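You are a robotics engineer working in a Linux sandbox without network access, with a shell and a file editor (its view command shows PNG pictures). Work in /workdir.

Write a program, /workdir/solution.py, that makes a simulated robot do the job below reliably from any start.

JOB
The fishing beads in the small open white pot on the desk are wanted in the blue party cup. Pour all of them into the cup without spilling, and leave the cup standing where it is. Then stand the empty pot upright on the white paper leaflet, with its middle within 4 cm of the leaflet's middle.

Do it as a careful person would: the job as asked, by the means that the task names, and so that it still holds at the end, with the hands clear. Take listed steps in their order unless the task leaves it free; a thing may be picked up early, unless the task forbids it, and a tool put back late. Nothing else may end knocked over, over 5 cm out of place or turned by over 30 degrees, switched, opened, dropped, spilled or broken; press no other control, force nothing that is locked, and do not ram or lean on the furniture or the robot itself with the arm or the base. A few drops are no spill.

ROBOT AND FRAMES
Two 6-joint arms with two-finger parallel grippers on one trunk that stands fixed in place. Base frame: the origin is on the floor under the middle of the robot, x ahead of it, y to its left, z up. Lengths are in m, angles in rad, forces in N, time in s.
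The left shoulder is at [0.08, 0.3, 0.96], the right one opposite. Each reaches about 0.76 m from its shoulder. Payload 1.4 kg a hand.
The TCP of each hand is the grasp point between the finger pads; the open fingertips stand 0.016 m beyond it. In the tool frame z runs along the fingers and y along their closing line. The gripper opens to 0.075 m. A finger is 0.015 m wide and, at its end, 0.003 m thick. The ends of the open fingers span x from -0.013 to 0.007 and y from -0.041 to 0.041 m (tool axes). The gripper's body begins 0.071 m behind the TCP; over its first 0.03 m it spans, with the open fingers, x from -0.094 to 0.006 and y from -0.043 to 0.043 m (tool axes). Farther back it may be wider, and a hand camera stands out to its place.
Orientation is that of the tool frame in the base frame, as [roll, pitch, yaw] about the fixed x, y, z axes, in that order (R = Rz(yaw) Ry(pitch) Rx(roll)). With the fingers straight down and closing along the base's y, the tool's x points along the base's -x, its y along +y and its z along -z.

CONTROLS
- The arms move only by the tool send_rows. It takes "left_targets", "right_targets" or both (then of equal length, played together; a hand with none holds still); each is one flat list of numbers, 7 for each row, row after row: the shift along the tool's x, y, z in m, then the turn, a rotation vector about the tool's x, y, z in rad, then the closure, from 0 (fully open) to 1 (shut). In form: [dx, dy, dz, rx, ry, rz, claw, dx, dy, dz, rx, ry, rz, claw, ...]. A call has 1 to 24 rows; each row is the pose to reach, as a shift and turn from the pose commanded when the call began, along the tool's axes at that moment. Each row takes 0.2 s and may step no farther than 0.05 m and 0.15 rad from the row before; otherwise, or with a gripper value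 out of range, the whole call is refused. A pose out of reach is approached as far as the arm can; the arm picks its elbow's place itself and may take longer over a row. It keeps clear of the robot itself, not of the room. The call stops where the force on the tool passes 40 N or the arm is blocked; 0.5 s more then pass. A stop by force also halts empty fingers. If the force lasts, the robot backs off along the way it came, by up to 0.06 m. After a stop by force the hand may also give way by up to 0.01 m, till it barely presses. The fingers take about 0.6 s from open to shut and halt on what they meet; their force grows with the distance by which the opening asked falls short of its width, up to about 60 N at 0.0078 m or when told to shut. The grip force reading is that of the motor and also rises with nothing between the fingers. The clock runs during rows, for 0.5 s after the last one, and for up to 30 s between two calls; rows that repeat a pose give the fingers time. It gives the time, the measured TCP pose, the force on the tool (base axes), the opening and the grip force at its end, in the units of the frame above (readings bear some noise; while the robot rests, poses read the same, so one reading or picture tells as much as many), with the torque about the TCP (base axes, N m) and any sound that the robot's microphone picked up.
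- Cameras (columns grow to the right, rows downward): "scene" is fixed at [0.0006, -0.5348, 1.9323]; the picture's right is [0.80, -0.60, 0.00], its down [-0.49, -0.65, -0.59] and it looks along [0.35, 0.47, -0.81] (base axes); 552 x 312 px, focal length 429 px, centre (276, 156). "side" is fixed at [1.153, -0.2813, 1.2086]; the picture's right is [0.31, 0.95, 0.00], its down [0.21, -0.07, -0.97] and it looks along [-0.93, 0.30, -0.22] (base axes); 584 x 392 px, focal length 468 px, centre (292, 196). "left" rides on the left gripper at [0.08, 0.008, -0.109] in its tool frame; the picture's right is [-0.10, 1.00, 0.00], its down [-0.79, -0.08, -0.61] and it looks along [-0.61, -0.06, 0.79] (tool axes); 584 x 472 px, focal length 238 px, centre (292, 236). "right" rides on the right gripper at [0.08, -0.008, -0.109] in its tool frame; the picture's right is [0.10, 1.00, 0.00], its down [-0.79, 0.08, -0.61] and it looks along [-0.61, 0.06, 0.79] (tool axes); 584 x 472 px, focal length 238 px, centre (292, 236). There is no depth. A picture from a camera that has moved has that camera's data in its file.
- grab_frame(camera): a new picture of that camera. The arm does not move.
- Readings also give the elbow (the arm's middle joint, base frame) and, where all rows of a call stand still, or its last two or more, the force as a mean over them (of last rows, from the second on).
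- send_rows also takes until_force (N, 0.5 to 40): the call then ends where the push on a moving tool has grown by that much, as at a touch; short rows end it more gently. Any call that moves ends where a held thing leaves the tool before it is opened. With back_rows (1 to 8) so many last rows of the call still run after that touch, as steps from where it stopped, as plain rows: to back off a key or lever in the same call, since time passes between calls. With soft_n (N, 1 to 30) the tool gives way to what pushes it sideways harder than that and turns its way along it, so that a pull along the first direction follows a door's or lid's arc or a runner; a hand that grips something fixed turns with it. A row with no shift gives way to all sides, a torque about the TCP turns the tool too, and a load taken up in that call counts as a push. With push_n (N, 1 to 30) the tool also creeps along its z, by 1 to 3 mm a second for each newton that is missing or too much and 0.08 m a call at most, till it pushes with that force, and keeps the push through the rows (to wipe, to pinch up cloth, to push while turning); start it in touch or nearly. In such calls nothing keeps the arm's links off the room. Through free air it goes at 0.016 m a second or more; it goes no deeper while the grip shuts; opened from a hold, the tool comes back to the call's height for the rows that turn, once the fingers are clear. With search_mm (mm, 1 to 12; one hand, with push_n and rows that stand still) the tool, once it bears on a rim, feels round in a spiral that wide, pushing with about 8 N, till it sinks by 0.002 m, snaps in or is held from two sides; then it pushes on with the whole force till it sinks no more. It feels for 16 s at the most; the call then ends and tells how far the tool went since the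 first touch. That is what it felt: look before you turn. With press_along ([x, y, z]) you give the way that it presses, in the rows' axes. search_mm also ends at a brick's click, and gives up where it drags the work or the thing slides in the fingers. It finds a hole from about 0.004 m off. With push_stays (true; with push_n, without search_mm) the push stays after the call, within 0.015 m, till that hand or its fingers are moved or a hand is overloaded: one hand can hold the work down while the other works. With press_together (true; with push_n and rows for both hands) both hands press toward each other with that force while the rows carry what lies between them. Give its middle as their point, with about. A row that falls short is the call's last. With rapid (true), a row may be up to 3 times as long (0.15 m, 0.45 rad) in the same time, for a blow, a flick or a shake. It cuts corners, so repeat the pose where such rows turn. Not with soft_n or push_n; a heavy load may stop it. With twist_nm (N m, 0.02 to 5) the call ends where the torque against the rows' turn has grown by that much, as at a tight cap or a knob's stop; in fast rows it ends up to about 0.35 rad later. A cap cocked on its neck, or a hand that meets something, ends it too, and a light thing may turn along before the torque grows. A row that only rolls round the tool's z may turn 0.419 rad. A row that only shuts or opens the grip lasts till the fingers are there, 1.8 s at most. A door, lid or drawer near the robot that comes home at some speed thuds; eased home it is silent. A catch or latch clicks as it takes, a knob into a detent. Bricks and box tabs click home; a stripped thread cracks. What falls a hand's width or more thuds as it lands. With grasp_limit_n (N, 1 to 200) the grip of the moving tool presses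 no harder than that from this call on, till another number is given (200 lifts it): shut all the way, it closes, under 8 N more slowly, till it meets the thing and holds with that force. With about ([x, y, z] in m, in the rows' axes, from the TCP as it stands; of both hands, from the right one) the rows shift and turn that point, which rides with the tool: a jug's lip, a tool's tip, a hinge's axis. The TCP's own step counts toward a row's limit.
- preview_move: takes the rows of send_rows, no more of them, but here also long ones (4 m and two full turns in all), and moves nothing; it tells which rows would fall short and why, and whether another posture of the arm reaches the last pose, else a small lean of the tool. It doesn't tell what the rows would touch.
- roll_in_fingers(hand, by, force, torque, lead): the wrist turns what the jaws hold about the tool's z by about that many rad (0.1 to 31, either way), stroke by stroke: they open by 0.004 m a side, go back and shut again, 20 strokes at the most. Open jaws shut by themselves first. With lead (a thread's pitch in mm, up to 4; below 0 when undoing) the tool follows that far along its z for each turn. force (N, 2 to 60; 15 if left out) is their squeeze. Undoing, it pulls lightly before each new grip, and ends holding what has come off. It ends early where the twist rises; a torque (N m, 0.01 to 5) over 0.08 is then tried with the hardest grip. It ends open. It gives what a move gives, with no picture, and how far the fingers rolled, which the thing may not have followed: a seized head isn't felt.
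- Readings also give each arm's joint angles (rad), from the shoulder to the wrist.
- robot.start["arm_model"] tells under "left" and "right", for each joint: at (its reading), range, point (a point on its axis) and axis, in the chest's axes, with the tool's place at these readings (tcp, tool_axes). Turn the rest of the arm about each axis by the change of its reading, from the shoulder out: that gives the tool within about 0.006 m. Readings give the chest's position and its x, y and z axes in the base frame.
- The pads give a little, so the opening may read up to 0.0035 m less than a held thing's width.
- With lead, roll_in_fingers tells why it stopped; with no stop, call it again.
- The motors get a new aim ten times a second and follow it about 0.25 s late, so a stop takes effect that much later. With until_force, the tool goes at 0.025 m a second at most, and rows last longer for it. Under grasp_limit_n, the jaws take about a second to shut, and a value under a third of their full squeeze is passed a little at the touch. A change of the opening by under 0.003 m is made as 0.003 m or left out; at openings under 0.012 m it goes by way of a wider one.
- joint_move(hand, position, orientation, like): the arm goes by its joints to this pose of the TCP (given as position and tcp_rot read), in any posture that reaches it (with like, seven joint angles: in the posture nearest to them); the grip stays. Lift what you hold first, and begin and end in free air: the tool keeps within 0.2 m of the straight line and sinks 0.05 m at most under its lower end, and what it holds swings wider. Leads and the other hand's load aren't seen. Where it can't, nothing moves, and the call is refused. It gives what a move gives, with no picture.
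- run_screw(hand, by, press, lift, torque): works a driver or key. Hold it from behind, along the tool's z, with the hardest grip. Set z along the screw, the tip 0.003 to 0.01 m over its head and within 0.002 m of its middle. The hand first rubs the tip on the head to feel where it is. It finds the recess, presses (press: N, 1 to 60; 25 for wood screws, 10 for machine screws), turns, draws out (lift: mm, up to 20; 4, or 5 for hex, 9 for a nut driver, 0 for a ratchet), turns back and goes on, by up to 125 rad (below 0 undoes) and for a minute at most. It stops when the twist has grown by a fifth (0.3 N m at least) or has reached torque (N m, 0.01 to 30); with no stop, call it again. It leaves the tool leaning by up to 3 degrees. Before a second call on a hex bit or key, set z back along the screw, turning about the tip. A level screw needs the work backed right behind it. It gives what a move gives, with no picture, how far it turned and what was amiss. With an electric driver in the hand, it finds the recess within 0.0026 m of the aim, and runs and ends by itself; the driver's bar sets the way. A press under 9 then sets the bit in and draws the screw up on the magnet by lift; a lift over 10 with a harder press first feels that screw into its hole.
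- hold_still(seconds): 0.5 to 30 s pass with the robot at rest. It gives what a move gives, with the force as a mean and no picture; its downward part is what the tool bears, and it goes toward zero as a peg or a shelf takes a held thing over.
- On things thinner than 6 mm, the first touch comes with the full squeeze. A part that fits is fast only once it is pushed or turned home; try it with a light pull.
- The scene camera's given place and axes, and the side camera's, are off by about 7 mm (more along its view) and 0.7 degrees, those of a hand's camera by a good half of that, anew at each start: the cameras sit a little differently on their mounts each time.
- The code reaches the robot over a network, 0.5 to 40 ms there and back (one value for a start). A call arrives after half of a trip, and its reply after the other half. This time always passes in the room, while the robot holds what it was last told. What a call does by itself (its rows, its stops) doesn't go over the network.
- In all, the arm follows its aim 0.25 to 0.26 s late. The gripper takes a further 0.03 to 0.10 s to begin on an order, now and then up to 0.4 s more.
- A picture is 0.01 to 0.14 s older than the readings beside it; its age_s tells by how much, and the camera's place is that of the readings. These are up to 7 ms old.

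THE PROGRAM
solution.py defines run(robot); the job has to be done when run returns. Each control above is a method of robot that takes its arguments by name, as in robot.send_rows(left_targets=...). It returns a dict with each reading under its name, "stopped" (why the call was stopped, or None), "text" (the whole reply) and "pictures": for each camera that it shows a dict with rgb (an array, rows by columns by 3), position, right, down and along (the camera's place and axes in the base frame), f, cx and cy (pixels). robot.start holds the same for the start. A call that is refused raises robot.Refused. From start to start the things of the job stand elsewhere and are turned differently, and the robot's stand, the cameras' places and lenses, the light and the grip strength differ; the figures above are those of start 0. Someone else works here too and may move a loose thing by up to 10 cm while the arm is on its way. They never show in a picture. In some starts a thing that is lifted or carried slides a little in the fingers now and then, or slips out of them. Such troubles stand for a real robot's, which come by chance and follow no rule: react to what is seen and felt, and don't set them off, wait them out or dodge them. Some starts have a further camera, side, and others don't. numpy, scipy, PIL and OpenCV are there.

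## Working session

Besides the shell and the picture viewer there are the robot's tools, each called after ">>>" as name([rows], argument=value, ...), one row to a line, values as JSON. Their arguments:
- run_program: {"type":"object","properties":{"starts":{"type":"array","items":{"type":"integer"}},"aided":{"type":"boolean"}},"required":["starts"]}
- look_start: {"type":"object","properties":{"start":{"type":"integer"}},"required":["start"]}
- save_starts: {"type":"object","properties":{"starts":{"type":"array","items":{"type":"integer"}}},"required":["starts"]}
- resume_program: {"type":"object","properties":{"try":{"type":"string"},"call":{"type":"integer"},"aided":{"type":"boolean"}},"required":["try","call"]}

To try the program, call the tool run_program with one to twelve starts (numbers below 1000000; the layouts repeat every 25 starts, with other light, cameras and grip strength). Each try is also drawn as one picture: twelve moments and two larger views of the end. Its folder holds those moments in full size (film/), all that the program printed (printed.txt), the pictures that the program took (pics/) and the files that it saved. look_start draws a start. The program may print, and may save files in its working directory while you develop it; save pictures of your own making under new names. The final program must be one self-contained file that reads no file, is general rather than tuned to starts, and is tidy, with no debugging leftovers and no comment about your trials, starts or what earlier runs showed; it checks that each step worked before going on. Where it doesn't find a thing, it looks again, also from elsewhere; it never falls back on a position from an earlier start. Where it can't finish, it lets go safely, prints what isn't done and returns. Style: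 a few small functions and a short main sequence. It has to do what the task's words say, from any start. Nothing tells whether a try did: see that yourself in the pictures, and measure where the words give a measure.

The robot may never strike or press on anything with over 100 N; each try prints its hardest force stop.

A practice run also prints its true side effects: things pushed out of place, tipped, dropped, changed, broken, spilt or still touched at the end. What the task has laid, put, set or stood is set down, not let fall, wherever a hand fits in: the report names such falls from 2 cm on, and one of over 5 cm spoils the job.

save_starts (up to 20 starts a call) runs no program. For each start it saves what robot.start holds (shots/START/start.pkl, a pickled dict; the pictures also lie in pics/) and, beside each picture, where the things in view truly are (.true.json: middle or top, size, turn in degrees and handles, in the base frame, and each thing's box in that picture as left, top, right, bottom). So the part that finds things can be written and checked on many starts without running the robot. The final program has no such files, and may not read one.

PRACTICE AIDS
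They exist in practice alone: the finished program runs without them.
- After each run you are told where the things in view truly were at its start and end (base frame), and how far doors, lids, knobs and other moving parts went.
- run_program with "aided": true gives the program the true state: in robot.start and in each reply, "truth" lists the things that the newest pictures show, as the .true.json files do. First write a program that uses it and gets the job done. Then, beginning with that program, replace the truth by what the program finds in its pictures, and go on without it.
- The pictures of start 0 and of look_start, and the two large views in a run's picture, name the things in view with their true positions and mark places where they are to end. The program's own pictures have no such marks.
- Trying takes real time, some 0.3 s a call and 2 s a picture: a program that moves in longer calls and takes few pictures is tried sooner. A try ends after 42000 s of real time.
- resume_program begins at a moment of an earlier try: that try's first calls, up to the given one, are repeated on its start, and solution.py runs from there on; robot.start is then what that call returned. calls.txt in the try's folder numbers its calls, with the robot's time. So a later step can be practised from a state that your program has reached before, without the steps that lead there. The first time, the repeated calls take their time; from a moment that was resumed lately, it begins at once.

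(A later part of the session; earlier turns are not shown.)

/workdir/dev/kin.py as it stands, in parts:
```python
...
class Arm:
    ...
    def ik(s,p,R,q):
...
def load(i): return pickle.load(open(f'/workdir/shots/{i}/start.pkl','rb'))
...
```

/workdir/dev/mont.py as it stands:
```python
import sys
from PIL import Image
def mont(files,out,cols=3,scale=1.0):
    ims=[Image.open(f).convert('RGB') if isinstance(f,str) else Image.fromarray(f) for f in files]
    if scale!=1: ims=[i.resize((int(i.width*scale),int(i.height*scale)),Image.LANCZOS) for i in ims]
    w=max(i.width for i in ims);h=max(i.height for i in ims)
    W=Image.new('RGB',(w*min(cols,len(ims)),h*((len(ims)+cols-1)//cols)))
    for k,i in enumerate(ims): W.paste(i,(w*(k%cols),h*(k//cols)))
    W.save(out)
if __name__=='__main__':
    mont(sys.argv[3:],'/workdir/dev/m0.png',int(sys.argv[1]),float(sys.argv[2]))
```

View /workdir/dev/m0.png

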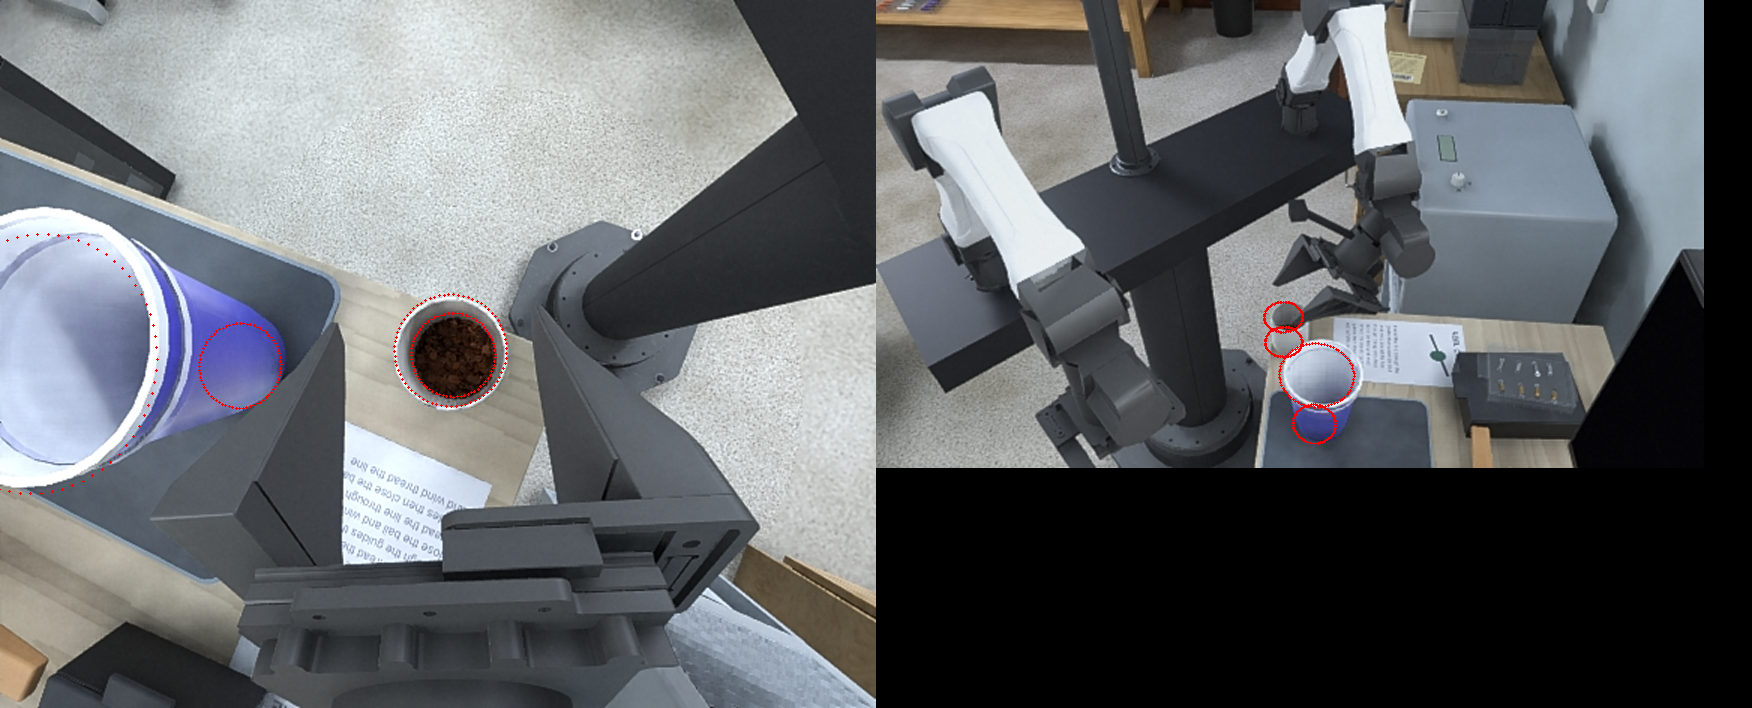

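```bash
cd /workdir; cat > dev/head.py <<'E'
import numpy as np, pickle
from scipy.spatial.transform import Rotation as Rot
D=np.pi/180
Z=np.array([0,0,1.])
np.set_printoptions(precision=3,suppress=True,linewidth=150)
def rv(v): return Rot.from_rotvec(v).as_matrix()
def grasp_R(psi,th):
    u=np.array([np.cos(psi),np.sin(psi),0]);a=np.array([0,0,1.])
    z=np.cos(th)*u-np.sin(th)*a;x=np.sin(th)*u+np.cos(th)*a
    return np.c_[x,np.cross(z,x),z]
class Hand:
    def __init__(s,robot,side):
        s.robot=robot;s.side=side;s.last=robot.start;s.claw=0.;s.log=[]
    def pose(s):
        return np.array(s.last[s.side+'_position']),Rot.from_euler('xyz',s.last[s.side+'_tcp_rot']).as_matrix()
    def follow(s,poses,**kw):
        p0,R0=s.pose()
        rows=[float(v) for p,R in poses for v in (*(R0.T@(p-p0)),*Rot.from_matrix(R0.T@R).as_rotvec(),s.claw)]
        s.last=s.robot.send_rows(**{s.side+'_targets':rows},**kw)
        p1,R1=s.pose();p,R=poses[-1]
        print(s.side,'err',((p1-p)*1000).round(1),(Rot.from_matrix(R1@R.T).as_rotvec()/D).round(1),s.last['stopped'],np.round(s.last[s.side+'_joint angles'],2),s.last[s.side+'_contact_force'],s.last[s.side+'_opening'],s.last[s.side+'_gripper_force'],[l for l in s.last['text'].split('\n') if not l.startswith(('left','right','chest','clock'))])
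    def go(s,p,R,step=.03,turn=.1,least=1,**kw):
        p0,R0=s.pose()
        w=Rot.from_matrix(R0.T@R).as_rotvec()
        n=int(min(24,max(least,np.ceil(max(np.linalg.norm(p-p0)/step,np.linalg.norm(w)/turn)))))
        s.follow([(p0+(p-p0)*k/n,R0@rv(w*k/n)) for k in range(1,n+1)],**kw)
E
cat > dev/x2.py <<'E'
TH=50*D
def pour_pose(C,tau,radial):
    t=tau/D
    delta=np.interp(t,[0,45,60,80,100,120,135],[-85,-85,-80,-70,-60,-50,-45])*D
    psi=radial+np.interp(t,[0,20,45,60,80,100,120,135],[-150,-135,-120,-125,-135,-145,-155,-165])*D
    P=rv(Z*psi)@rv([0,tau,0])
    R=P@rv(-Z*delta)@grasp_R(0,TH)
    h=np.interp(t,[0,40,60,90,140],[.09,.06,.045,.03,.03])
    back=np.interp(t,[0,40,60,140],[.0,.012,.012,.0])
    lip=C+h*Z-back*rv(Z*psi)[:,0]
    return lip-P@[.028,0,.028],R
def run(robot):
    T={t['name']:t for t in robot.start['truth']}
    pot=np.array(T['bead pot']['centre']);cup=np.array(T['blue party cup']['centre'])+[0,0,.059];leaf=np.array(T['reel leaflet']['centre'])
    L=Hand(robot,'left')
    log=[]
    def snap(tag,*cams):
        for c in cams:
            r=robot.grab_frame(camera=c);log.append((tag,c,r,L.last))
        t=[t for t in r['truth'] if t['name']=='bead pot']
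        print(tag,t, [t['name'] for t in r['truth'] if 'bead' in t['name']])
    az=lambda p:np.arctan2(p[1]-.3,p[0]-.06)
    G=grasp_R(az(pot)-75*D,TH)
    L.go(np.array([.42,.2,.96]),G)
    for h in (.17,.08,.04,.002):
        L.go(pot+[0,0,h],G);snap(f'h{h}','left')
    L.claw=1;L.go(*L.pose(),least=5,grasp_limit_n=20);snap('grip','left')
    L.go(pot+[0,0,.17],G,step=.015);snap('lift','left')
    for t in (20,40):
        L.go(*pour_pose(cup,t*D,az(cup)),step=.015,turn=.05);snap(f'tau{t}','left')
    for t in range(50,140,10):
        L.follow([pour_pose(cup,(t-10+k)*D,az(cup)) for k in (2,4,6,8,10)]);snap(f'tau{t}','left','scene')
    L.follow([pour_pose(cup,t*D,az(cup)) for t in np.linspace(127,40,24)])
    G=grasp_R(az(leaf)-72*D,TH)
    L.go(leaf+[0,0,.2],G);snap('over','left')
    L.go(leaf+[0,0,.06],G);snap('low','left')
    L.go(leaf+[0,0,.02],G,step=.004,until_force=4);snap('down','left')
    L.claw=0;L.go(*L.pose(),least=3);snap('open','left')
    L.go(leaf+[0,0,.2],G);snap('end','left','scene')
    pickle.dump(log,open('log.pkl','wb'))
E
cat dev/head.py dev/x2.py > solution.py
```

```text
(no output)
```

>>> run_program(starts=[18], aided=true)

```text
start 18: the program crashed; ended at 18 s after 18 calls; force stops 0; side effects: bead pot is still touched; picture: runs/004_start18/film.png
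truly, at the start (base frame, m): bead pot middle [0.454, 0.018, 0.79], turned -45.0 degrees; blue party cup middle [0.59, 0.007, 0.822], turned 39.0 degrees; reel leaflet middle [0.541, 0.152, 0.761], turned -45.0 degrees; humidity dial middle [0.359, 0.503, 0.798], turned to 0.0 degrees (shut 0.0, open 180.0); silver swivel middle [0.67, 0.211, 0.813], turned -66.0 degrees; silver swivel middle [0.688, 0.225, 0.813], turned -65.0 degrees; clear swivel box lid middle [0.704, 0.217, 0.827], turned to -0.0 degrees (shut 0.0, open 110.0); clear swivel box middle [0.707, 0.22, 0.816], turned -51.0 degrees; black reel case lid middle [0.703, 0.205, 0.805], turned to -0.0 degrees (shut 0.0, open 110.0); tan stone middle [0.639, -0.082, 0.778], turned -25.0 degrees; black reel case middle [0.705, 0.207, 0.781], turned -41.0 degrees; z key middle [0.723, -0.119, 0.783], slid to -0.0 (shut 0.0, open 0.003); x key middle [0.736, -0.133, 0.783], slid to -0.0 (shut 0.0, open 0.003); space key middle [0.767, -0.194, 0.783], slid to -0.0 (shut 0.0, open 0.003); a key middle [0.733, -0.1, 0.783], slid to -0.0 (shut 0.0, open 0.003); s key middle [0.746, -0.114, 0.783], slid to -0.0 (shut 0.0, open 0.003)
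truly, at the end (base frame, m): bead pot middle [0.62, 0.019, 0.965], turned -14.0 degrees; blue party cup middle [0.59, 0.007, 0.822], turned 39.0 degrees; reel leaflet middle [0.541, 0.152, 0.761], turned -45.0 degrees; tan stone middle [0.639, -0.082, 0.778], turned -25.0 degrees; tab key middle [0.725, -0.064, 0.783], slid to -0.0 (shut 0.0, open 0.003); caps key middle [0.713, -0.081, 0.783], slid to -0.0 (shut 0.0, open 0.003); left shift key middle [0.701, -0.097, 0.783], slid to -0.0 (shut 0.0, open 0.003); control key middle [0.684, -0.112, 0.783], slid to -0.0 (shut 0.0, open 0.003); 1 key middle [0.752, -0.064, 0.783], slid to -0.0 (shut 0.0, open 0.003); q key middle [0.742, -0.082, 0.783], slid to -0.0 (shut 0.0, open 0.003); a key middle [0.733, -0.1, 0.783], slid to -0.0 (shut 0.0, open 0.003); z key middle [0.723, -0.119, 0.783], slid to -0.0 (shut 0.0, open 0.003); 2 key middle [0.766, -0.077, 0.783], slid to -0.0 (shut 0.0, open 0.003); w key middle [0.756, -0.096, 0.783], slid to -0.0 (shut 0.0, open 0.003); alt key middle [0.709, -0.136, 0.783], slid to -0.0 (shut 0.0, open 0.003); s key middle [0.746, -0.114, 0.783], slid to -0.0 (shut 0.0, open 0.003)
truly, parts that move: humidity dial turns from 0 (shut) to 180 (open) degrees: 0 at the start, 0 to 0 on the way, 0 at the end; clear swivel box lid turns from 0 (shut) to 110 (open) degrees: -0 at the start, -0 to -0 on the way, -0 at the end; black reel case lid turns from 0 (shut) to 110 (open) degrees: -0 at the start, -0 to -0 on the way, -0 at the end; z key slides from 0 (shut) to 3 (open) mm: -0 at the start, -0 to -0 on the way, -0 at the end; x key slides from 0 (shut) to 3 (open) mm: -0 at the start, -0 to -0 on the way, -0 at the end; space key slides from 0 (shut) to 3 (open) mm: -0 at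 the start, -0 to -0 on the way, -0 at the end; a key slides from 0 (shut) to 3 (open) mm: -0 at the start, -0 to -0 on the way, -0 at the end; s key slides from 0 (shut) to 3 (open) mm: -0 at the start, -0 to -0 on the way, -0 at the end
] None [0.33 0.98 0.   1.26 0.93 0.87 1.54] [4.4, -0.7, 1.2] 0.075 0.1 []
h0.04 [{'name': 'bead pot', 'centre': [0.454, 0.018, 0.79], 'size': [0.056, 0.056, 0.06], 'yaw': -45.0, 'tilt': 0, 'foot_top_z': [0.76, 0.82]}] ['bead pot']
left err [-3.2 -0.4 -7.1] [ 0.5  1.3 -0.1] None [0.33 1.08 0.   1.25 0.86 0.87 1.53] [-7.7, 2.6, 1.5] 0.075 0.1 []
h0.002 [{'name': 'bead pot', 'centre': [0.454, 0.018, 0.79], 'size': [0.056, 0.056, 0.06], 'yaw': -45.0, 'tilt': 0, 'foot_top_z': [0.76, 0.82]}] ['bead pot']
left err [ 3.1  0.1 -0.8] [-0.3 -0.9  0.1] None [0.33 1.08 0.   1.25 0.84 0.87 1.53] [4.3, -1.7, 0.6] 0.0542 15.5 []
grip [{'name': 'bead pot', 'centre': [0.452, 0.019, 0.79], 'size': [0.056, 0.056, 0.06], 'yaw': -44.0, 'tilt': 0, 'foot_top_z': [0.76, 0.82]}] ['bead pot']
left err [ -2.9   0.1 -13.3] [ 1.2  1.5 -0.1] None [0.33 0.87 0.   0.99 1.35 0.88 1.53] [-8.4, 2.0, -2.9] 0.0542 15.6 []
lift [{'name': 'bead pot', 'centre': [0.45, 0.02, 0.952], 'size': [0.056, 0.056, 0.06], 'yaw': -44.0, 'tilt': 1, 'foot_top_z': [0.922, 0.983]}] ['bead pot']
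left err [-3.1  0.  12.3] [-0.3 -0.2 -1.4] None [0.29 0.96 0.   0.86 0.71 1.11 2.05] [-16.1, 4.3, -2.1] 0.0546 17.4 []
tau20 [{'name': 'bead pot', 'centre': [0.62, 0.019, 0.965], 'size': [0.056, 0.056, 0.06], 'yaw': -14.0, 'tilt': 21, 'foot_top_z': [0.924, 1.006]}] ['bead pot']
left err [ -7.6 -12.4  15.1] [ -7.6  18.2 -13.3] None [0.29 0.96 0.   0.86 0.71 1.11 2.05] [-8.6, 1.7, -2.5] 0.0542 15.7 []
tau40 [{'name': 'bead pot', 'centre': [0.62, 0.019, 0.965], 'size': [0.056, 0.056, 0.06], 'yaw': -14.0, 'tilt': 21, 'foot_top_z': [0.924, 1.006]}] ['bead pot']
Traceback (most recent call last):
  File "solution.py", line 58, in run
    L.follow([pour_pose(cup,(t-10+k)*D,az(cup)) for k in (2,4,6,8,10)]);snap(f'tau{t}','left','scene')
    ~~~~~~~~^^^^^^^^^^^^^^^^^^^^^^^^^^^^^^^^^^^^^^^^^^^^^^^^^^^^^^^^^^^
  File "solution.py", line 19, in follow
    s.last=s.robot.send_rows(**{s.side+'_targets':rows},**kw)
           ~~~~~~~~~~~~~~~~~^^^^^^^^^^^^^^^^^^^^^^^^^^^^^^^^^
Refused: row 1 steps farther than a row can; nothing moved
```

```bash
cd /workdir/dev; cat > feas4.py <<'E'
from kin import *
np.set_printoptions(precision=2,suppress=True,linewidth=170)
D=np.pi/180
A=Arm(load(0),'left')
Z=np.array([0,0,1.])
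def pose(C,tau,psi,delta,th):
    P=rv(Z*psi)@rv([0,tau,0])
    R=P@rv(-Z*delta)@grasp_R(0,th)
    h=np.interp(tau/D,[0,40,60,90,140],[.08,.055,.04,.025,.025])
    back=np.interp(tau/D,[0,40,60,140],[.0,.012,.012,.0])
    lip=C+h*Z-back*rv(Z*psi)[:,0]
    return lip-P@[.028,0,.028],R
import sys
th=float(sys.argv[1])*D
for tau in (20,30,40,50,60,70,80,100,120,135):
    print(tau,end=': ')
    for delta in (-105,-90,-75,-60,-45):
        best=(0,0,0)
        for psi in range(-190,-80,10):
            q=np.array([0,1,1,0,1.2,1.3]);rs=[]
            for r in np.arange(.56,.765,.02):
                p,R=pose(np.array([.06+r,.3,.881]),tau*D,psi*D,delta*D,th)
                q,e=A.ik(p,R,q)
                m=float(np.min(np.r_[q-A.rng[:,0],A.rng[:,1]-q]))
                if e>1e-3 or m<.1: break
                rs.append((r,m))
            if rs: best=max(best,(rs[-1][0],min(m for r,m in rs),psi))
        print(f'd{delta}: r{best[0]:.2f} m{best[1]:.2f} psi{best[2]}',end=' | ')
    print()
E
python3 feas4.py 50 > f50.txt & python3 feas4.py 45 > f45.txt; wait; cat f50.txt f45.txt
```

```text
20: d-105: r0.58 m0.22 psi-170 | d-90: r0.60 m0.16 psi-150 | d-75: r0.60 m0.10 psi-130 | d-60: r0.58 m0.22 psi-120 | d-45: r0.60 m0.12 psi-100 | 
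30: d-105: r0.60 m0.21 psi-170 | d-90: r0.62 m0.18 psi-150 | d-75: r0.62 m0.15 psi-130 | d-60: r0.60 m0.25 psi-120 | d-45: r0.60 m0.16 psi-100 | 
40: d-105: r0.62 m0.19 psi-170 | d-90: r0.64 m0.21 psi-150 | d-75: r0.64 m0.20 psi-130 | d-60: r0.64 m0.14 psi-110 | d-45: r0.62 m0.20 psi-100 | 
50: d-105: r0.64 m0.18 psi-170 | d-90: r0.68 m0.14 psi-140 | d-75: r0.68 m0.27 psi-130 | d-60: r0.66 m0.21 psi-110 | d-45: r0.62 m0.34 psi-110 | 
60: d-105: r0.66 m0.17 psi-170 | d-90: r0.72 m0.13 psi-130 | d-75: r0.72 m0.12 psi-110 | d-60: r0.68 m0.29 psi-110 | d-45: r0.64 m0.31 psi-110 | 
70: d-105: r0.72 m0.10 psi-150 | d-90: r0.74 m0.24 psi-130 | d-75: r0.72 m0.35 psi-120 | d-60: r0.70 m0.40 psi-110 | d-45: r0.66 m0.27 psi-110 | 
80: d-105: r0.74 m0.21 psi-90 | d-90: r0.76 m0.30 psi-110 | d-75: r0.74 m0.49 psi-120 | d-60: r0.72 m0.26 psi-110 | d-45: r0.68 m0.38 psi-120 | 
100: d-105: r0.00 m0.00 psi0 | d-90: r0.74 m0.11 psi-140 | d-75: r0.76 m0.38 psi-110 | d-60: r0.74 m0.65 psi-120 | d-45: r0.72 m0.61 psi-130 | 
120: d-105: r0.00 m0.00 psi0 | d-90: r0.00 m0.00 psi0 | d-75: r0.00 m0.00 psi0 | d-60: r0.76 m0.21 psi-150 | d-45: r0.76 m0.43 psi-130 | 
135: d-105: r0.00 m0.00 psi0 | d-90: r0.00 m0.00 psi0 | d-75: r0.00 m0.00 psi0 | d-60: r0.00 m0.00 psi0 | d-45: r0.00 m0.00 psi0 | 
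20: d-105: r0.58 m0.22 psi-170 | d-90: r0.60 m0.16 psi-150 | d-75: r0.60 m0.10 psi-130 | d-60: r0.60 m0.22 psi-120 | d-45: r0.60 m0.13 psi-100 | 
30: d-105: r0.60 m0.20 psi-170 | d-90: r0.62 m0.18 psi-150 | d-75: r0.64 m0.14 psi-130 | d-60: r0.60 m0.27 psi-120 | d-45: r0.60 m0.17 psi-100 | 
40: d-105: r0.62 m0.18 psi-170 | d-90: r0.64 m0.21 psi-150 | d-75: r0.66 m0.20 psi-130 | d-60: r0.64 m0.15 psi-110 | d-45: r0.62 m0.22 psi-100 | 
50: d-105: r0.64 m0.16 psi-170 | d-90: r0.68 m0.14 psi-140 | d-75: r0.70 m0.15 psi-120 | d-60: r0.66 m0.23 psi-110 | d-45: r0.62 m0.37 psi-110 | 
60: d-105: r0.66 m0.14 psi-170 | d-90: r0.72 m0.14 psi-130 | d-75: r0.72 m0.14 psi-110 | d-60: r0.68 m0.31 psi-110 | d-45: r0.64 m0.32 psi-100 | 
70: d-105: r0.68 m0.11 psi-160 | d-90: r0.74 m0.25 psi-130 | d-75: r0.74 m0.21 psi-110 | d-60: r0.70 m0.41 psi-110 | d-45: r0.66 m0.37 psi-100 | 
80: d-105: r0.76 m0.13 psi-110 | d-90: r0.76 m0.31 psi-110 | d-75: r0.74 m0.49 psi-120 | d-60: r0.72 m0.37 psi-110 | d-45: r0.68 m0.21 psi-110 | 
100: d-105: r0.00 m0.00 psi0 | d-90: r0.74 m0.15 psi-140 | d-75: r0.76 m0.42 psi-110 | d-60: r0.74 m0.62 psi-120 | d-45: r0.72 m0.46 psi-130 | 
120: d-105: r0.00 m0.00 psi0 | d-90: r0.00 m0.00 psi0 | d-75: r0.72 m0.10 psi-160 | d-60: r0.76 m0.30 psi-140 | d-45: r0.76 m0.44 psi-140 | 
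135: d-105: r0.00 m0.00 psi0 | d-90: r0.00 m0.00 psi0 | d-75: r0.00 m0.00 psi0 | d-60: r0.00 m0.00 psi0 | d-45: r0.76 m0.14 psi-160 | 
```

```bash
cd /workdir; cat > dev/head.py <<'E'
import numpy as np, pickle
from scipy.optimize import least_squares
from scipy.spatial.transform import Rotation as Rot
D=np.pi/180
UP=np.array([0,0,1.])
POT_R,POT_H,CUP_R,CUP_H=.028,.06,.046,.118
TH=50*D
AXIS=np.array([np.cos(TH),0,-np.sin(TH)])
AHEAD=np.array([np.sin(TH),0,np.cos(TH)])
np.set_printoptions(precision=3,suppress=True,linewidth=150)
def rv(v): return Rot.from_rotvec(v).as_matrix()
def unit(v): return v/np.linalg.norm(v,axis=-1,keepdims=True)
class Arm:
    def __init__(s,robot,side):
        s.robot=robot;s.side=side;s.last=robot.start;s.claw=0.
        m=robot.start['arm_model'][side]
        s.used=np.linalg.norm(m['axis'],axis=1)>.5
        s.q0,s.range,s.axes=(np.array(m[k])[s.used] for k in ('at','range','axis'))
        s.points=np.array(m['point'])[s.used]+robot.start['chest position']
        s.tcp0=np.array(m['tcp'])+robot.start['chest position'];s.R0=np.array(m['tool_axes']).T
        s.aim=s.pose()
    def pose(s):
        return np.array(s.last[s.side+'_position']),Rot.from_euler('xyz',s.last[s.side+'_tcp_rot']).as_matrix()
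    def joints(s): return np.array(s.last[s.side+'_joint angles'])[s.used]
    def fk(s,q):
        p,R=s.tcp0,s.R0
        for point,turn in zip(s.points[::-1],rv(s.axes*(q-s.q0)[:,None])[::-1]):
            p,R=point+turn@(p-point),turn@R
        return p,R
    def solve(s,miss,q):
        lo,hi=s.range.T+[[.07],[-.07]]
        lo[2]=.3
        def cost(x):
            near=np.maximum(0,.35-np.minimum(x-lo,hi-x))
            return np.r_[miss(*s.fk(x)),.01*near,.002*(x-q)]
        return least_squares(cost,np.clip(q,lo+1e-3,hi-1e-3),bounds=(lo,hi),xtol=1e-4).x
    def follow(s,poses,**kw):
        p0,R0=s.aim
        rows=[float(v) for p,R in poses for v in (*(R0.T@(p-p0)),*Rot.from_matrix(R0.T@R).as_rotvec(),s.claw)]
        s.last=s.robot.send_rows(**{s.side+'_targets':rows},**kw)
        s.aim=poses[-1]
        p1,R1=s.pose();p,R=poses[-1]
        print(s.side,len(poses),'err',((p1-p)*1000).round(1),(Rot.from_matrix(R1@R.T).as_rotvec()/D).round(1),s.last['stopped'],np.round(s.joints(),2),s.last[s.side+'_contact_force'],s.last[s.side+'_opening'],s.last[s.side+'_gripper_force'],[l for l in s.last['text'].split('\n') if not l.startswith(('left','right','chest','clock'))])
        if s.last['stopped']: s.aim=s.pose()
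    def go(s,poses,step=.03,turn=.1,**kw):
        rows=[];p0,R0=s.aim
        for p,R in poses:
            w=Rot.from_matrix(R0.T@R).as_rotvec()
            n=int(max(1,np.ceil(max(np.linalg.norm(p-p0)/step,np.linalg.norm(w)/turn))))
            rows+=[(p0+(p-p0)*k/n,R0@rv(w*k/n)) for k in range(1,n+1)]
            p0,R0=p,R
        for k in range(0,len(rows),24): s.follow(rows[k:k+24],**kw)
SIDEWAYS=np.array([.3,1.,1.2,.9,.9,1.6])
def upright(arm,at,q=SIDEWAYS):
    return arm.solve(lambda p,R:np.r_[p-at,.3*(R@AXIS-UP)],q)
def pouring(arm,cup,tilt,q,rim=.028*AXIS,axis=AXIS):
    t=tilt/D
    height=np.interp(t,[0,40,60,90,140],[.075,.075,.062,.053,.05])
    back=np.interp(t,[0,40,60,100,140],[.0,.012,.012,.006,0])+POT_R*np.cos(tilt)
    pull=np.interp(t,[0,40,55],[.03,.1,1])
    want=np.interp(t,[0,70,135],[-70,-70,-40])*D
    def miss(p,R):
        a=R@axis
        out=unit(a*[1,1,0]+1e-3*R@AHEAD)
        e=p+R@rim+back*out-cup-height*UP
        down=-R[2]
        delta=np.arctan2(-down[1],down@AHEAD)
        return np.r_[e*[pull,pull,1],.3*(np.arccos(a[2])-tilt),.004*np.sin(tilt)*(delta-want)]
    return arm.solve(miss,q)
E
cat > dev/t1.py <<'E'
from head import *
import kin,time
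class Rb: start=kin.load(0)
A=Arm(Rb,'left')
print(A.R0, np.cross(AXIS,AHEAD))
for r in (.56,.70):
    cup=np.array([.06+r,.3,.881]);t0=time.time()
    q=upright(A,np.array([.06+.52,.3,.94]));print(q,A.fk(q)[0])
    for t in range(10,141,10):
        q=pouring(A,cup,t*D,q);p,R=A.fk(q);a=R@AXIS;dn=-R[2]
        lip=p+.028*a+.028*unit(-UP+a*a[2])
        print(t,q.round(2),'tilt %.0f'%(np.arccos(a[2])/D),'psi %.0f'%(np.arctan2(a[1],a[0])/D),'delta %.0f'%(np.arctan2(-dn[1],dn@AHEAD)/D),lip-cup,'z',R[:,2].round(2))
    print(time.time()-t0)
E
cd dev; python3 t1.py
```

```text
[[-1.     0.011 -0.013]
 [ 0.011  1.     0.008]
 [ 0.013  0.008 -1.   ]] [ 0. -1.  0.]
[-0.272  0.884  0.984  1.17   0.879  1.731] [0.58 0.3  0.94]/workdir/dev/head.py:68: RuntimeWarning: invalid value encountered in arccos
  return np.r_[e*[pull,pull,1],.3*(np.arccos(a[2])-tilt),.004*np.sin(tilt)*(delta-want)]
Traceback (most recent call last):
  File "/workdir/dev/t1.py", line 10, in <module>
    q=pouring(A,cup,t*D,q);p,R=A.fk(q);a=R@AXIS;dn=-R[2]
  File "/workdir/dev/head.py", line 69, in pouring
    return arm.solve(miss,q)
           ~~~~~~~~~^^^^^^^^
  File "/workdir/dev/head.py", line 36, in solve
    return least_squares(cost,np.clip(q,lo+1e-3,hi-1e-3),bounds=(lo,hi),xtol=1e-4).x
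           ~~~~~~~~~~~~~^^^^^^^^^^^^^^^^^^^^^^^^^^^^^^^^^^^^^^^^^^^^^^^^^^^^^^^^^^
ValueError: Residuals are not finite in the initial point.
```

```bash
cd /workdir/dev; sed -i "s/\.3\*(np.arccos(a\[2\])-tilt)/.3*(np.arctan2(np.hypot(*a[:2]),a[2])-tilt)/; s/s.R0=np.array(m\['tool_axes'\]).T/s.R0=Rot.from_matrix(np.transpose(m['tool_axes'])).as_matrix()/" head.py; python3 t1.py
```

```text
[[-1.     0.011 -0.013]
 [ 0.011  1.     0.008]
 [ 0.013  0.008 -1.   ]] [ 0. -1.  0.]
[-0.272  0.884  0.984  1.17   0.879  1.731] [0.58 0.3  0.94]
10 [-0.27  1.06  0.69  1.14  0.95  1.72] tilt 10 psi -141 delta -74 [-0.016  0.002  0.07 ] z [ 0.35 -0.51 -0.78]
20 [-0.26  1.08  0.65  1.04  1.01  1.65] tilt 20 psi -141 delta -71 [0.002 0.004 0.065] z [ 0.44 -0.43 -0.79]
30 [-0.25  1.07  0.65  0.96  1.05  1.51] tilt 30 psi -145 delta -69 [0.008 0.005 0.061] z [ 0.49 -0.39 -0.78]
40 [-0.24  1.07  0.65  0.88  1.03  1.34] tilt 40 psi -153 delta -69 [0.011 0.005 0.057] z [ 0.55 -0.39 -0.74]
50 [-0.24  1.09  0.67  0.78  0.96  1.14] tilt 50 psi -164 delta -68 [0.012 0.003 0.047] z [ 0.58 -0.45 -0.67]
60 [-0.24  1.1   0.7   0.68  0.84  0.96] tilt 60 psi -175 delta -69 [0.012 0.001 0.038] z [ 0.6  -0.54 -0.59]
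70 [-0.24  1.12  0.72  0.59  0.69  0.8 ] tilt 70 psi 175 delta -69 [ 0.01  -0.001  0.033] z [ 0.59 -0.65 -0.48]
80 [-0.24  1.12  0.75  0.52  0.57  0.62] tilt 80 psi 167 delta -66 [ 0.009 -0.002  0.028] z [ 0.56 -0.73 -0.39]
90 [-0.25  1.11  0.8   0.44  0.45  0.45] tilt 90 psi 160 delta -61 [ 0.007 -0.003  0.025] z [ 0.52 -0.79 -0.31]
100 [-0.25  1.01  0.97  0.29  0.42  0.26] tilt 100 psi 154 delta -51 [ 0.005 -0.003  0.025] z [ 0.53 -0.81 -0.27]
110 [-0.25  0.89  1.24 -0.04  0.41  0.19] tilt 110 psi 150 delta -41 [ 0.004 -0.002  0.025] z [ 0.56 -0.8  -0.2 ]
120 [-0.27  0.82  1.51 -0.55  0.42  0.3 ] tilt 120 psi 149 delta -33 [ 0.003 -0.002  0.027] z [ 0.62 -0.78 -0.09]
130 [-0.28  0.85  1.67 -1.08  0.45  0.49] tilt 130 psi 149 delta -28 [ 0.001 -0.001  0.029] z [ 0.66 -0.75  0.06]
140 [-0.25  0.8   1.91 -1.43  0.7   0.33] tilt 140 psi 150 delta -10 [0.    0.    0.032] z [ 0.79 -0.59  0.18]
0.15872669219970703
[-0.272  0.884  0.984  1.17   0.879  1.731] [0.58 0.3  0.94]
10 [-0.25  1.11  0.57  1.12  1.08  1.99] tilt 10 psi -102 delta -48 [-0.106  0.003  0.07 ] z [ 0.41 -0.38 -0.83]
20 [-0.22  1.17  0.52  0.89  1.12  1.99] tilt 20 psi -134 delta -80 [-0.078  0.004  0.065] z [ 0.56 -0.33 -0.76]
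30 [-0.19  1.19  0.51  0.71  1.22  1.99] tilt 30 psi -134 delta -82 [-0.049  0.007  0.061] z [ 0.67 -0.22 -0.71]
40 [-0.16  1.21  0.53  0.52  1.35  1.99] tilt 40 psi -132 delta -84 [-0.019  0.009  0.057] z [ 0.77 -0.1  -0.63]
50 [-0.12  1.25  0.55  0.36  1.51  1.96] tilt 50 psi -127 delta -83 [0.007 0.01  0.047] z [ 0.83  0.05 -0.55]
60 [-0.12  1.22  0.61  0.28  1.56  1.76] tilt 60 psi -127 delta -76 [0.007 0.01  0.038] z [ 0.85  0.09 -0.51]
70 [-0.11  1.2   0.65  0.22  1.59  1.54] tilt 70 psi -130 delta -69 [0.007 0.008 0.033] z [ 0.87  0.11 -0.48]
80 [-0.1   1.18  0.71  0.11  1.56  1.32] tilt 80 psi -136 delta -63 [0.006 0.006 0.028] z [ 0.91  0.08 -0.42]
90 [-0.1   1.16  0.79 -0.03  1.48  1.1 ] tilt 90 psi -144 delta -58 [0.006 0.004 0.025] z [ 0.94  0.01 -0.34]
100 [-0.11  1.14  0.88 -0.2   1.37  0.92] tilt 100 psi -153 delta -54 [0.005 0.003 0.025] z [ 0.97 -0.1  -0.24]
110 [-0.13  1.13  0.96 -0.39  1.23  0.77] tilt 110 psi -162 delta -50 [0.004 0.001 0.025] z [ 0.97 -0.21 -0.13]
120 [-0.14  1.14  1.03 -0.59  1.11  0.67] tilt 120 psi -171 delta -46 [0.003 0.    0.027] z [ 0.95 -0.32 -0.01]
130 [-0.16  1.17  1.07 -0.81  1.    0.6 ] tilt 130 psi -179 delta -41 [0.002 0.    0.029] z [ 0.91 -0.4   0.12]
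140 [-0.17  1.23  1.08 -1.06  0.95  0.6 ] tilt 140 psi 176 delta -37 [ 0.    -0.     0.032] z [ 0.86 -0.44  0.26]
0.17194771766662598
```

```bash
cd /workdir; sed -i 's/return np.r_\[miss(\*s.fk(x)),.01\*near,.002\*(x-q)\]/return np.r_[miss(*s.fk(x)),.01*near,.002*(x-q),.0015*(x[4]-1.3)]/' dev/head.py
cat > dev/x2.py <<'E'
def run(robot):
    T={t['name']:t for t in robot.start['truth']}
    pot=np.array(T['bead pot']['centre']);cup=np.array(T['blue party cup']['centre'])+[0,0,.059];leaf=np.array(T['reel leaflet']['centre'])
    L=Arm(robot,'left')
    log=[]
    def snap(tag,*cams):
        for c in cams:
            r=robot.grab_frame(camera=c);log.append((tag,c,r,L.last))
        t=[t for t in r['truth'] if t['name']=='bead pot']
        print('   ',tag,[(x['centre'],x['tilt']) for x in t],L.pose()[0])
    def up(at,**kw): 
        q=upright(L,at);L.go([L.fk(q)],**kw);return q
    up(np.array([.45,.2,.95]))
    for h in (.15,.08,.04,.003):
        up(pot+[0,0,h]);snap(f'h{h}','left')
    L.claw=1;L.go([L.aim],grasp_limit_n=20);snap('grip','left')
    q=up(pot+[0,0,.17],step=.015);snap('lift','left')
    for t in range(20,141,10):
        poses=[]
        for k in ((0,) if t==20 else (-5,0)):
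            q=pouring(L,cup,(t+k)*D,q);poses.append(L.fk(q))
        L.go(poses,step=.015,turn=.04);snap(f'tau{t}','left',*(['scene'] if t in(70,100,140) else []))
    poses=[]
    for t in range(130,10,-10):
        q=pouring(L,cup,t*D,q);poses.append(L.fk(q))
    L.go(poses)
    up(leaf+[0,0,.19]);snap('over','left')
    up(leaf+[0,0,.06]);snap('low','left')
    up(leaf+[0,0,.02],step=.004,until_force=4);snap('down','left')
    L.claw=0;L.go([L.aim]);snap('open','left')
    up(leaf+[0,0,.19]);snap('end','left','scene')
    pickle.dump(log,open('log.pkl','wb'))
E
cat dev/head.py dev/x2.py > solution.py
```

```text
(no output)
```

>>> run_program(starts=[14], aided=true)

```text
start 14: the program ran to its end; ended at 54 s after 55 calls; force stops 0; side effects: party cup tipped; party cup was pushed out of place; picture: runs/005_start14/film.png
truly, at the start (base frame, m): bead pot middle [0.455, -0.05, 0.79], turned -169.0 degrees; blue party cup middle [0.629, -0.021, 0.822], turned -45.0 degrees; reel leaflet middle [0.541, 0.081, 0.761], turned -45.0 degrees; humidity dial middle [0.359, 0.433, 0.798], turned to 0.0 degrees (shut 0.0, open 180.0); tan stone middle [0.639, -0.152, 0.778], turned -25.0 degrees; silver swivel middle [0.67, 0.14, 0.813], turned -66.0 degrees; control key middle [0.684, -0.182, 0.783], slid to -0.0 (shut 0.0, open 0.003); alt key middle [0.709, -0.207, 0.783], slid to -0.0 (shut 0.0, open 0.003); left shift key middle [0.701, -0.168, 0.783], slid to -0.0 (shut 0.0, open 0.003); clear swivel box lid middle [0.704, 0.146, 0.827], turned to -0.0 degrees (shut 0.0, open 110.0); clear swivel box middle [0.707, 0.149, 0.816], turned -51.0 degrees; black reel case lid middle [0.703, 0.134, 0.805], turned to -0.0 degrees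 (shut 0.0, open 110.0); z key middle [0.723, -0.19, 0.783], slid to -0.0 (shut 0.0, open 0.003); caps key middle [0.713, -0.151, 0.783], slid to -0.0 (shut 0.0, open 0.003); black reel case middle [0.705, 0.137, 0.781], turned -41.0 degrees; dehumidifier power button middle [0.19, 0.588, 0.796], slid to -0.0 (shut 0.0, open 0.003)
truly, at the end (base frame, m): bead pot middle [0.536, 0.076, 0.791], turned -152.0 degrees; blue party cup middle [0.538, -0.013, 0.8], turned -76.0 degrees; reel leaflet middle [0.541, 0.081, 0.761], turned -45.0 degrees; silver swivel middle [0.67, 0.14, 0.813], turned -66.0 degrees; gold swivel middle [0.693, 0.111, 0.813], turned -46.0 degrees; clear swivel box lid middle [0.704, 0.146, 0.827], turned to -0.0 degrees (shut 0.0, open 110.0); black reel case lid middle [0.703, 0.134, 0.805], turned to -0.0 degrees (shut 0.0, open 110.0); gold swivel middle [0.713, 0.127, 0.813], turned -50.0 degrees; clear swivel box middle [0.707, 0.149, 0.816], turned -51.0 degrees; silver swivel middle [0.706, 0.171, 0.812], turned -42.0 degrees; gold swivel middle [0.728, 0.142, 0.813], turned -54.0 degrees; black reel case middle [0.705, 0.137, 0.781], turned -41.0 degrees; silver swivel middle [0.719, 0.184, 0.812], turned -49.0 degrees; gold swivel middle [0.746, 0.153, 0.812], turned -57.0 degrees; tan stone middle [0.639, -0.152, 0.778], turned -25.0 degrees; escape key middle [0.738, -0.12, 0.783], slid to -0.0 (shut 0.0, open 0.003)
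truly, parts that move: humidity dial turns from 0 (shut) to 180 (open) degrees: 0 at the start, 0 to 0 on the way, 0 at the end; control key slides from 0 (shut) to 3 (open) mm: -0 at the start, -0 to -0 on the way, -0 at the end; alt key slides from 0 (shut) to 3 (open) mm: -0 at the start, -0 to -0 on the way, -0 at the end; left shift key slides from 0 (shut) to 3 (open) mm: -0 at the start, -0 to -0 on the way, -0 at the end; clear swivel box lid turns from 0 (shut) to 110 (open) degrees: -0 at the start, -0 to -0 on the way, -0 at the end; black reel case lid turns from 0 (shut) to 110 (open) degrees: -0 at the start, -0 to -0 on the way, -0 at the end; z key slides from 0 (shut) to 3 (open) mm: -0 at the start, -0 to -0 on the way, -0 at the end; caps key slides from 0 (shut) to 3 (open) mm: -0 at the start, -0 to -0 on the way, -0 at the end
] [-0.3 -0.4  0.4] None [ 0.34  1.09  0.92 -0.06  1.08  0.95] [14.0, -4.0, -1.0] 0.0556 17.7 []
    tau90 [([0.676, -0.03, 0.905], 88)] [ 0.667 -0.029  0.933]
left 6 err [ 3.4  2.6 -4.9] [0.1 0.5 0.8] None [ 0.34  1.03  1.08 -0.26  1.06  0.83] [8.1, -2.7, -0.9] 0.0556 17.8 []
    tau100 [([0.671, -0.029, 0.904], 97)] [ 0.66  -0.027  0.933]
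left 6 err [ 3.   3.5 -9. ] [0.1 1.  0.5] None [ 0.34  0.99  1.25 -0.51  1.06  0.74] [9.1, -2.4, -1.3] 0.0556 17.6 []
    tau110 [([0.667, -0.027, 0.903], 107)] [ 0.652 -0.025  0.933]
left 6 err [  0.3   2.4 -12.2] [ 0.3  1.5 -0. ] None [ 0.36  0.96  1.42 -0.78  1.1   0.67] [5.6, -2.1, -2.2] 0.0553 16.8 []
    tau120 [([0.66, -0.027, 0.903], 116)] [ 0.642 -0.023  0.934]
left 6 err [  0.7   1.2 -12.1] [ 0.5  1.9 -0.2] None [ 0.37  0.96  1.52 -1.02  1.16  0.59] [3.6, -0.7, -1.8] 0.0549 20.4 []
    tau130 [([0.656, -0.026, 0.907], 125)] [ 0.634 -0.021  0.938]
left 8 err [-2.5 -2.1 -1. ] [ 0.   1.3 -0.2] None [ 0.36  0.97  1.56 -1.18  1.04  0.4 ] [-4.9, 1.0, 1.9] 0.0549 19.8 []
    tau140 [([0.646, -0.03, 0.923], 136)] [ 0.624 -0.021  0.951]
left 24 err [-2.  -2.2  7.5] [-0.2 -1.1 -0.6] None [0.36 0.99 1.03 0.11 1.41 1.63] [-9.4, 3.0, -0.6] 0.0549 20.1 []
left 8 err [-1.2 -0.6  5.2] [-0.1 -0.5 -0.1] None [0.29 1.11 0.61 0.87 1.1  1.95] [-15.0, 2.9, -2.9] 0.0549 20.4 []
left 4 err [ 2.2 -0.6 -4.2] [ 0.9 -0.2  0.1] None [0.16 0.91 0.91 1.19 0.9  1.78] [-1.4, -0.3, -1.0] 0.0549 19.8 []
    over [([0.551, 0.071, 0.952], 2)] [0.543 0.08  0.947]
left 5 err [-2.4  0.1  0.6] [ 0.8 -0.  -0.1] None [0.16 1.11 1.03 0.95 0.89 1.66] [-12.2, 0.7, 2.2] 0.0549 19.1 []
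    low [([0.539, 0.073, 0.816], 2)] [0.539 0.081 0.822]
left 10 err [-2.   0.1 36.1] [0.9 0.1 0. ] stopped in row 3 (left hand): the force on the tool changed by as much as was asked; the commanded pose now lies on the row's line, as far along as the tool got [0.16 1.12 1.03 0.94 0.89 1.66] [0.9, -0.6, -0.6] 0.0549 19.8 ["stopped in row 3 (left hand): the force on the tool changed by as much as was asked; the commanded pose now lies on the row's line, as far along as the tool got"]
    down [([0.539, 0.073, 0.81], 2)] [0.539 0.081 0.817]
left 1 err [ 0.8 -0.1  0.5] [-0.2 -0.2  0. ] None [0.16 1.12 1.03 0.94 0.88 1.66] [2.2, -0.9, -0.4] 0.0749 0.0 []
    open [([0.536, 0.076, 0.791], 0)] [0.54  0.081 0.818]
left 5 err [ 0.6  0.2 -6.9] [-0.3  0.5 -0.7] None [0.16 0.92 0.91 1.2  0.88 1.76] [-1.7, -0.3, -2.0] 0.0749 0.1 []
    end [([0.536, 0.076, 0.791], 0)] [0.541 0.081 0.944]
```

```bash
cd /workdir; head -32 runs/005_start14/printed.txt | cut -c1-200; cat > dev/showlog.py <<'E'
import sys,pickle
from mont import mont
log=pickle.load(open(sys.argv[1]+'/log.pkl','rb'))
sel=sys.argv[4:]
mont([r['pictures'][c]['rgb'] for s in sel for tag,c,r,_ in log if tag+':'+c==s or (tag==s and c=='left')],'/workdir/dev/m0.png',int(sys.argv[2]),float(sys.argv[3]))
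E
cd dev; python3 showlog.py ../runs/005_start14 4 .72 h0.04 h0.003 grip lift tau20 tau40 tau50 tau60 tau70 tau80 tau90 tau100 tau110 tau120 tau130 tau140
```

```text
left 18 err [-0.5  1.  -4.4] [ 0.4  0.9 -0.2] None [-0.1   0.53  1.56  1.14  0.88  1.46] [8.2, 2.2, -0.3] 0.0749 0.1 []
left 9 err [-0.9  1.2  5. ] [-0.6 -0.7  0.1] None [0.46 0.89 0.96 1.16 0.88 1.75] [-9.1, 3.7, -1.4] 0.0749 0.0 []
    h0.15 [([0.455, -0.05, 0.79], 0)] [ 0.454 -0.049  0.945]
left 3 err [-0.2  0.1  5.5] [-0.2 -0.3  0.2] None [0.46 1.02 0.99 1.06 0.87 1.67] [3.0, -0.1, 2.2] 0.0749 0.0 []
    h0.08 [([0.455, -0.05, 0.79], 0)] [ 0.455 -0.05   0.875]
left 2 err [ 1.8 -1.5  7.5] [-0.3 -0.5  0.5] None [0.46 1.08 1.02 0.96 0.87 1.67] [1.3, 0.1, 2.5] 0.0749 0.1 []
    h0.04 [([0.455, -0.05, 0.79], 0)] [ 0.457 -0.051  0.838]
left 2 err [ 1.2 -1.1  7.2] [-0.2 -0.3  0.4] None [0.46 1.15 1.04 0.88 0.87 1.66] [0.7, 0.1, 1.6] 0.0749 0.1 []
    h0.003 [([0.455, -0.05, 0.79], 0)] [ 0.456 -0.051  0.8  ]
left 1 err [-0.2 -0.5  4.5] [-0.2 -0.2  0.2] None [0.46 1.16 1.04 0.88 0.87 1.66] [-6.1, 3.0, 1.5] 0.0553 16.9 []
    grip [([0.455, -0.05, 0.79], 0)] [ 0.455 -0.051  0.797]
left 12 err [ 1.   1.3 -8. ] [ 0.6  0.6 -0.3] None [0.46 0.9  0.9  1.22 0.89 1.78] [-6.4, 2.2, -2.6] 0.0553 16.3 []
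    lift [([0.456, -0.049, 0.941], 2)] [ 0.456 -0.049  0.952]
left 13 err [-5.1 -2.3 -4.9] [ 0.1  0.7 -0.7] None [0.29 1.13 0.61 0.89 1.09 1.93] [-15.4, 2.8, -4.2] 0.0556 19.0 []
    tau20 [([0.618, 0.008, 0.897], 17)] [0.624 0.011 0.925]
left 6 err [ -1.8   2.6 -10.3] [0.4 1.5 0.3] None [0.31 1.16 0.59 0.75 1.18 1.91] [14.0, -3.0, -0.3] 0.0556 18.3 []
    tau30 [([0.652, 0.006, 0.9], 28)] [0.652 0.006 0.921]
left 6 err [-0.8  3.9 -8.5] [0.2 1.4 0.1] None [0.32 1.16 0.6  0.64 1.26 1.81] [4.6, -0.3, -0.9] 0.0556 17.5 []
    tau40 [([0.669, 0.003, 0.899], 38)] [0.668 0.002 0.926]
left 6 err [ 1.9  4.5 -4.7] [-0.1  0.6  0.7] None [0.34 1.15 0.64 0.51 1.34 1.69] [11.5, -3.2, 2.0] 0.0556 18.1 []
    tau50 [([0.684, -0.002, 0.898], 48)] [ 0.68  -0.002  0.927]
left 7 err [ 0.3  3.7 -2.3] [0.3 0.6 0.8] None [0.34 1.14 0.68 0.42 1.32 1.48] [-3.7, 0.9, -0.9] 0.0556 17.1 []
    tau60 [([0.683, -0.009, 0.898], 58)] [ 0.679 -0.009  0.927]
left 8 err [1.3 0.2 1.4] [-0.2 -0.2  0.6] None [0.34 1.14 0.73 0.25 1.21 1.29] [-2.7, 1.8, 0.3] 0.0556 17.9 []
    tau70 [([0.682, -0.023, 0.904], 68)] [ 0.677 -0.022  0.932]
left 6 err [3.5 0.  2. ] [-0.2 -0.3  0.8] None [0.34 1.13 0.8  0.11 1.14 1.12] [8.3, -3.7, 1.3] 0.0556 18.1 []
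    tau80 [([0.68, -0.028, 0.906], 78)] [ 0.673 -0.027  0.934]
left 6 err [ 3.4  0.2 -0.5] [-0.3 -0.4  0.4] None [ 0.34  1.09  0.92 -0.06  1.08  0.95] [14.0, -4.0, -1.0] 0.0556 17.7 []
    tau90 [([0.676, -0.03, 0.905], 88)] [ 0.667 -0.029  0.933]
left 6 err [ 3.4  2.6 -4.9] [0.1 0.5 0.8] None [ 0.34  1.03  1.08 -0.26  1.06  0.83] [8.1, -2.7, -0.9] 0.0556 17.8 []
    tau100 [([0.671, -0.029, 0.904], 97)] [ 0.66  -0.027  0.933]
left 6 err [ 3.   3.5 -9. ] [0.1 1.  0.5] None [ 0.34  0.99  1.25 -0.51  1.06  0.74] [9.1, -2.4, -1.3] 0.0556 17.6 []
```

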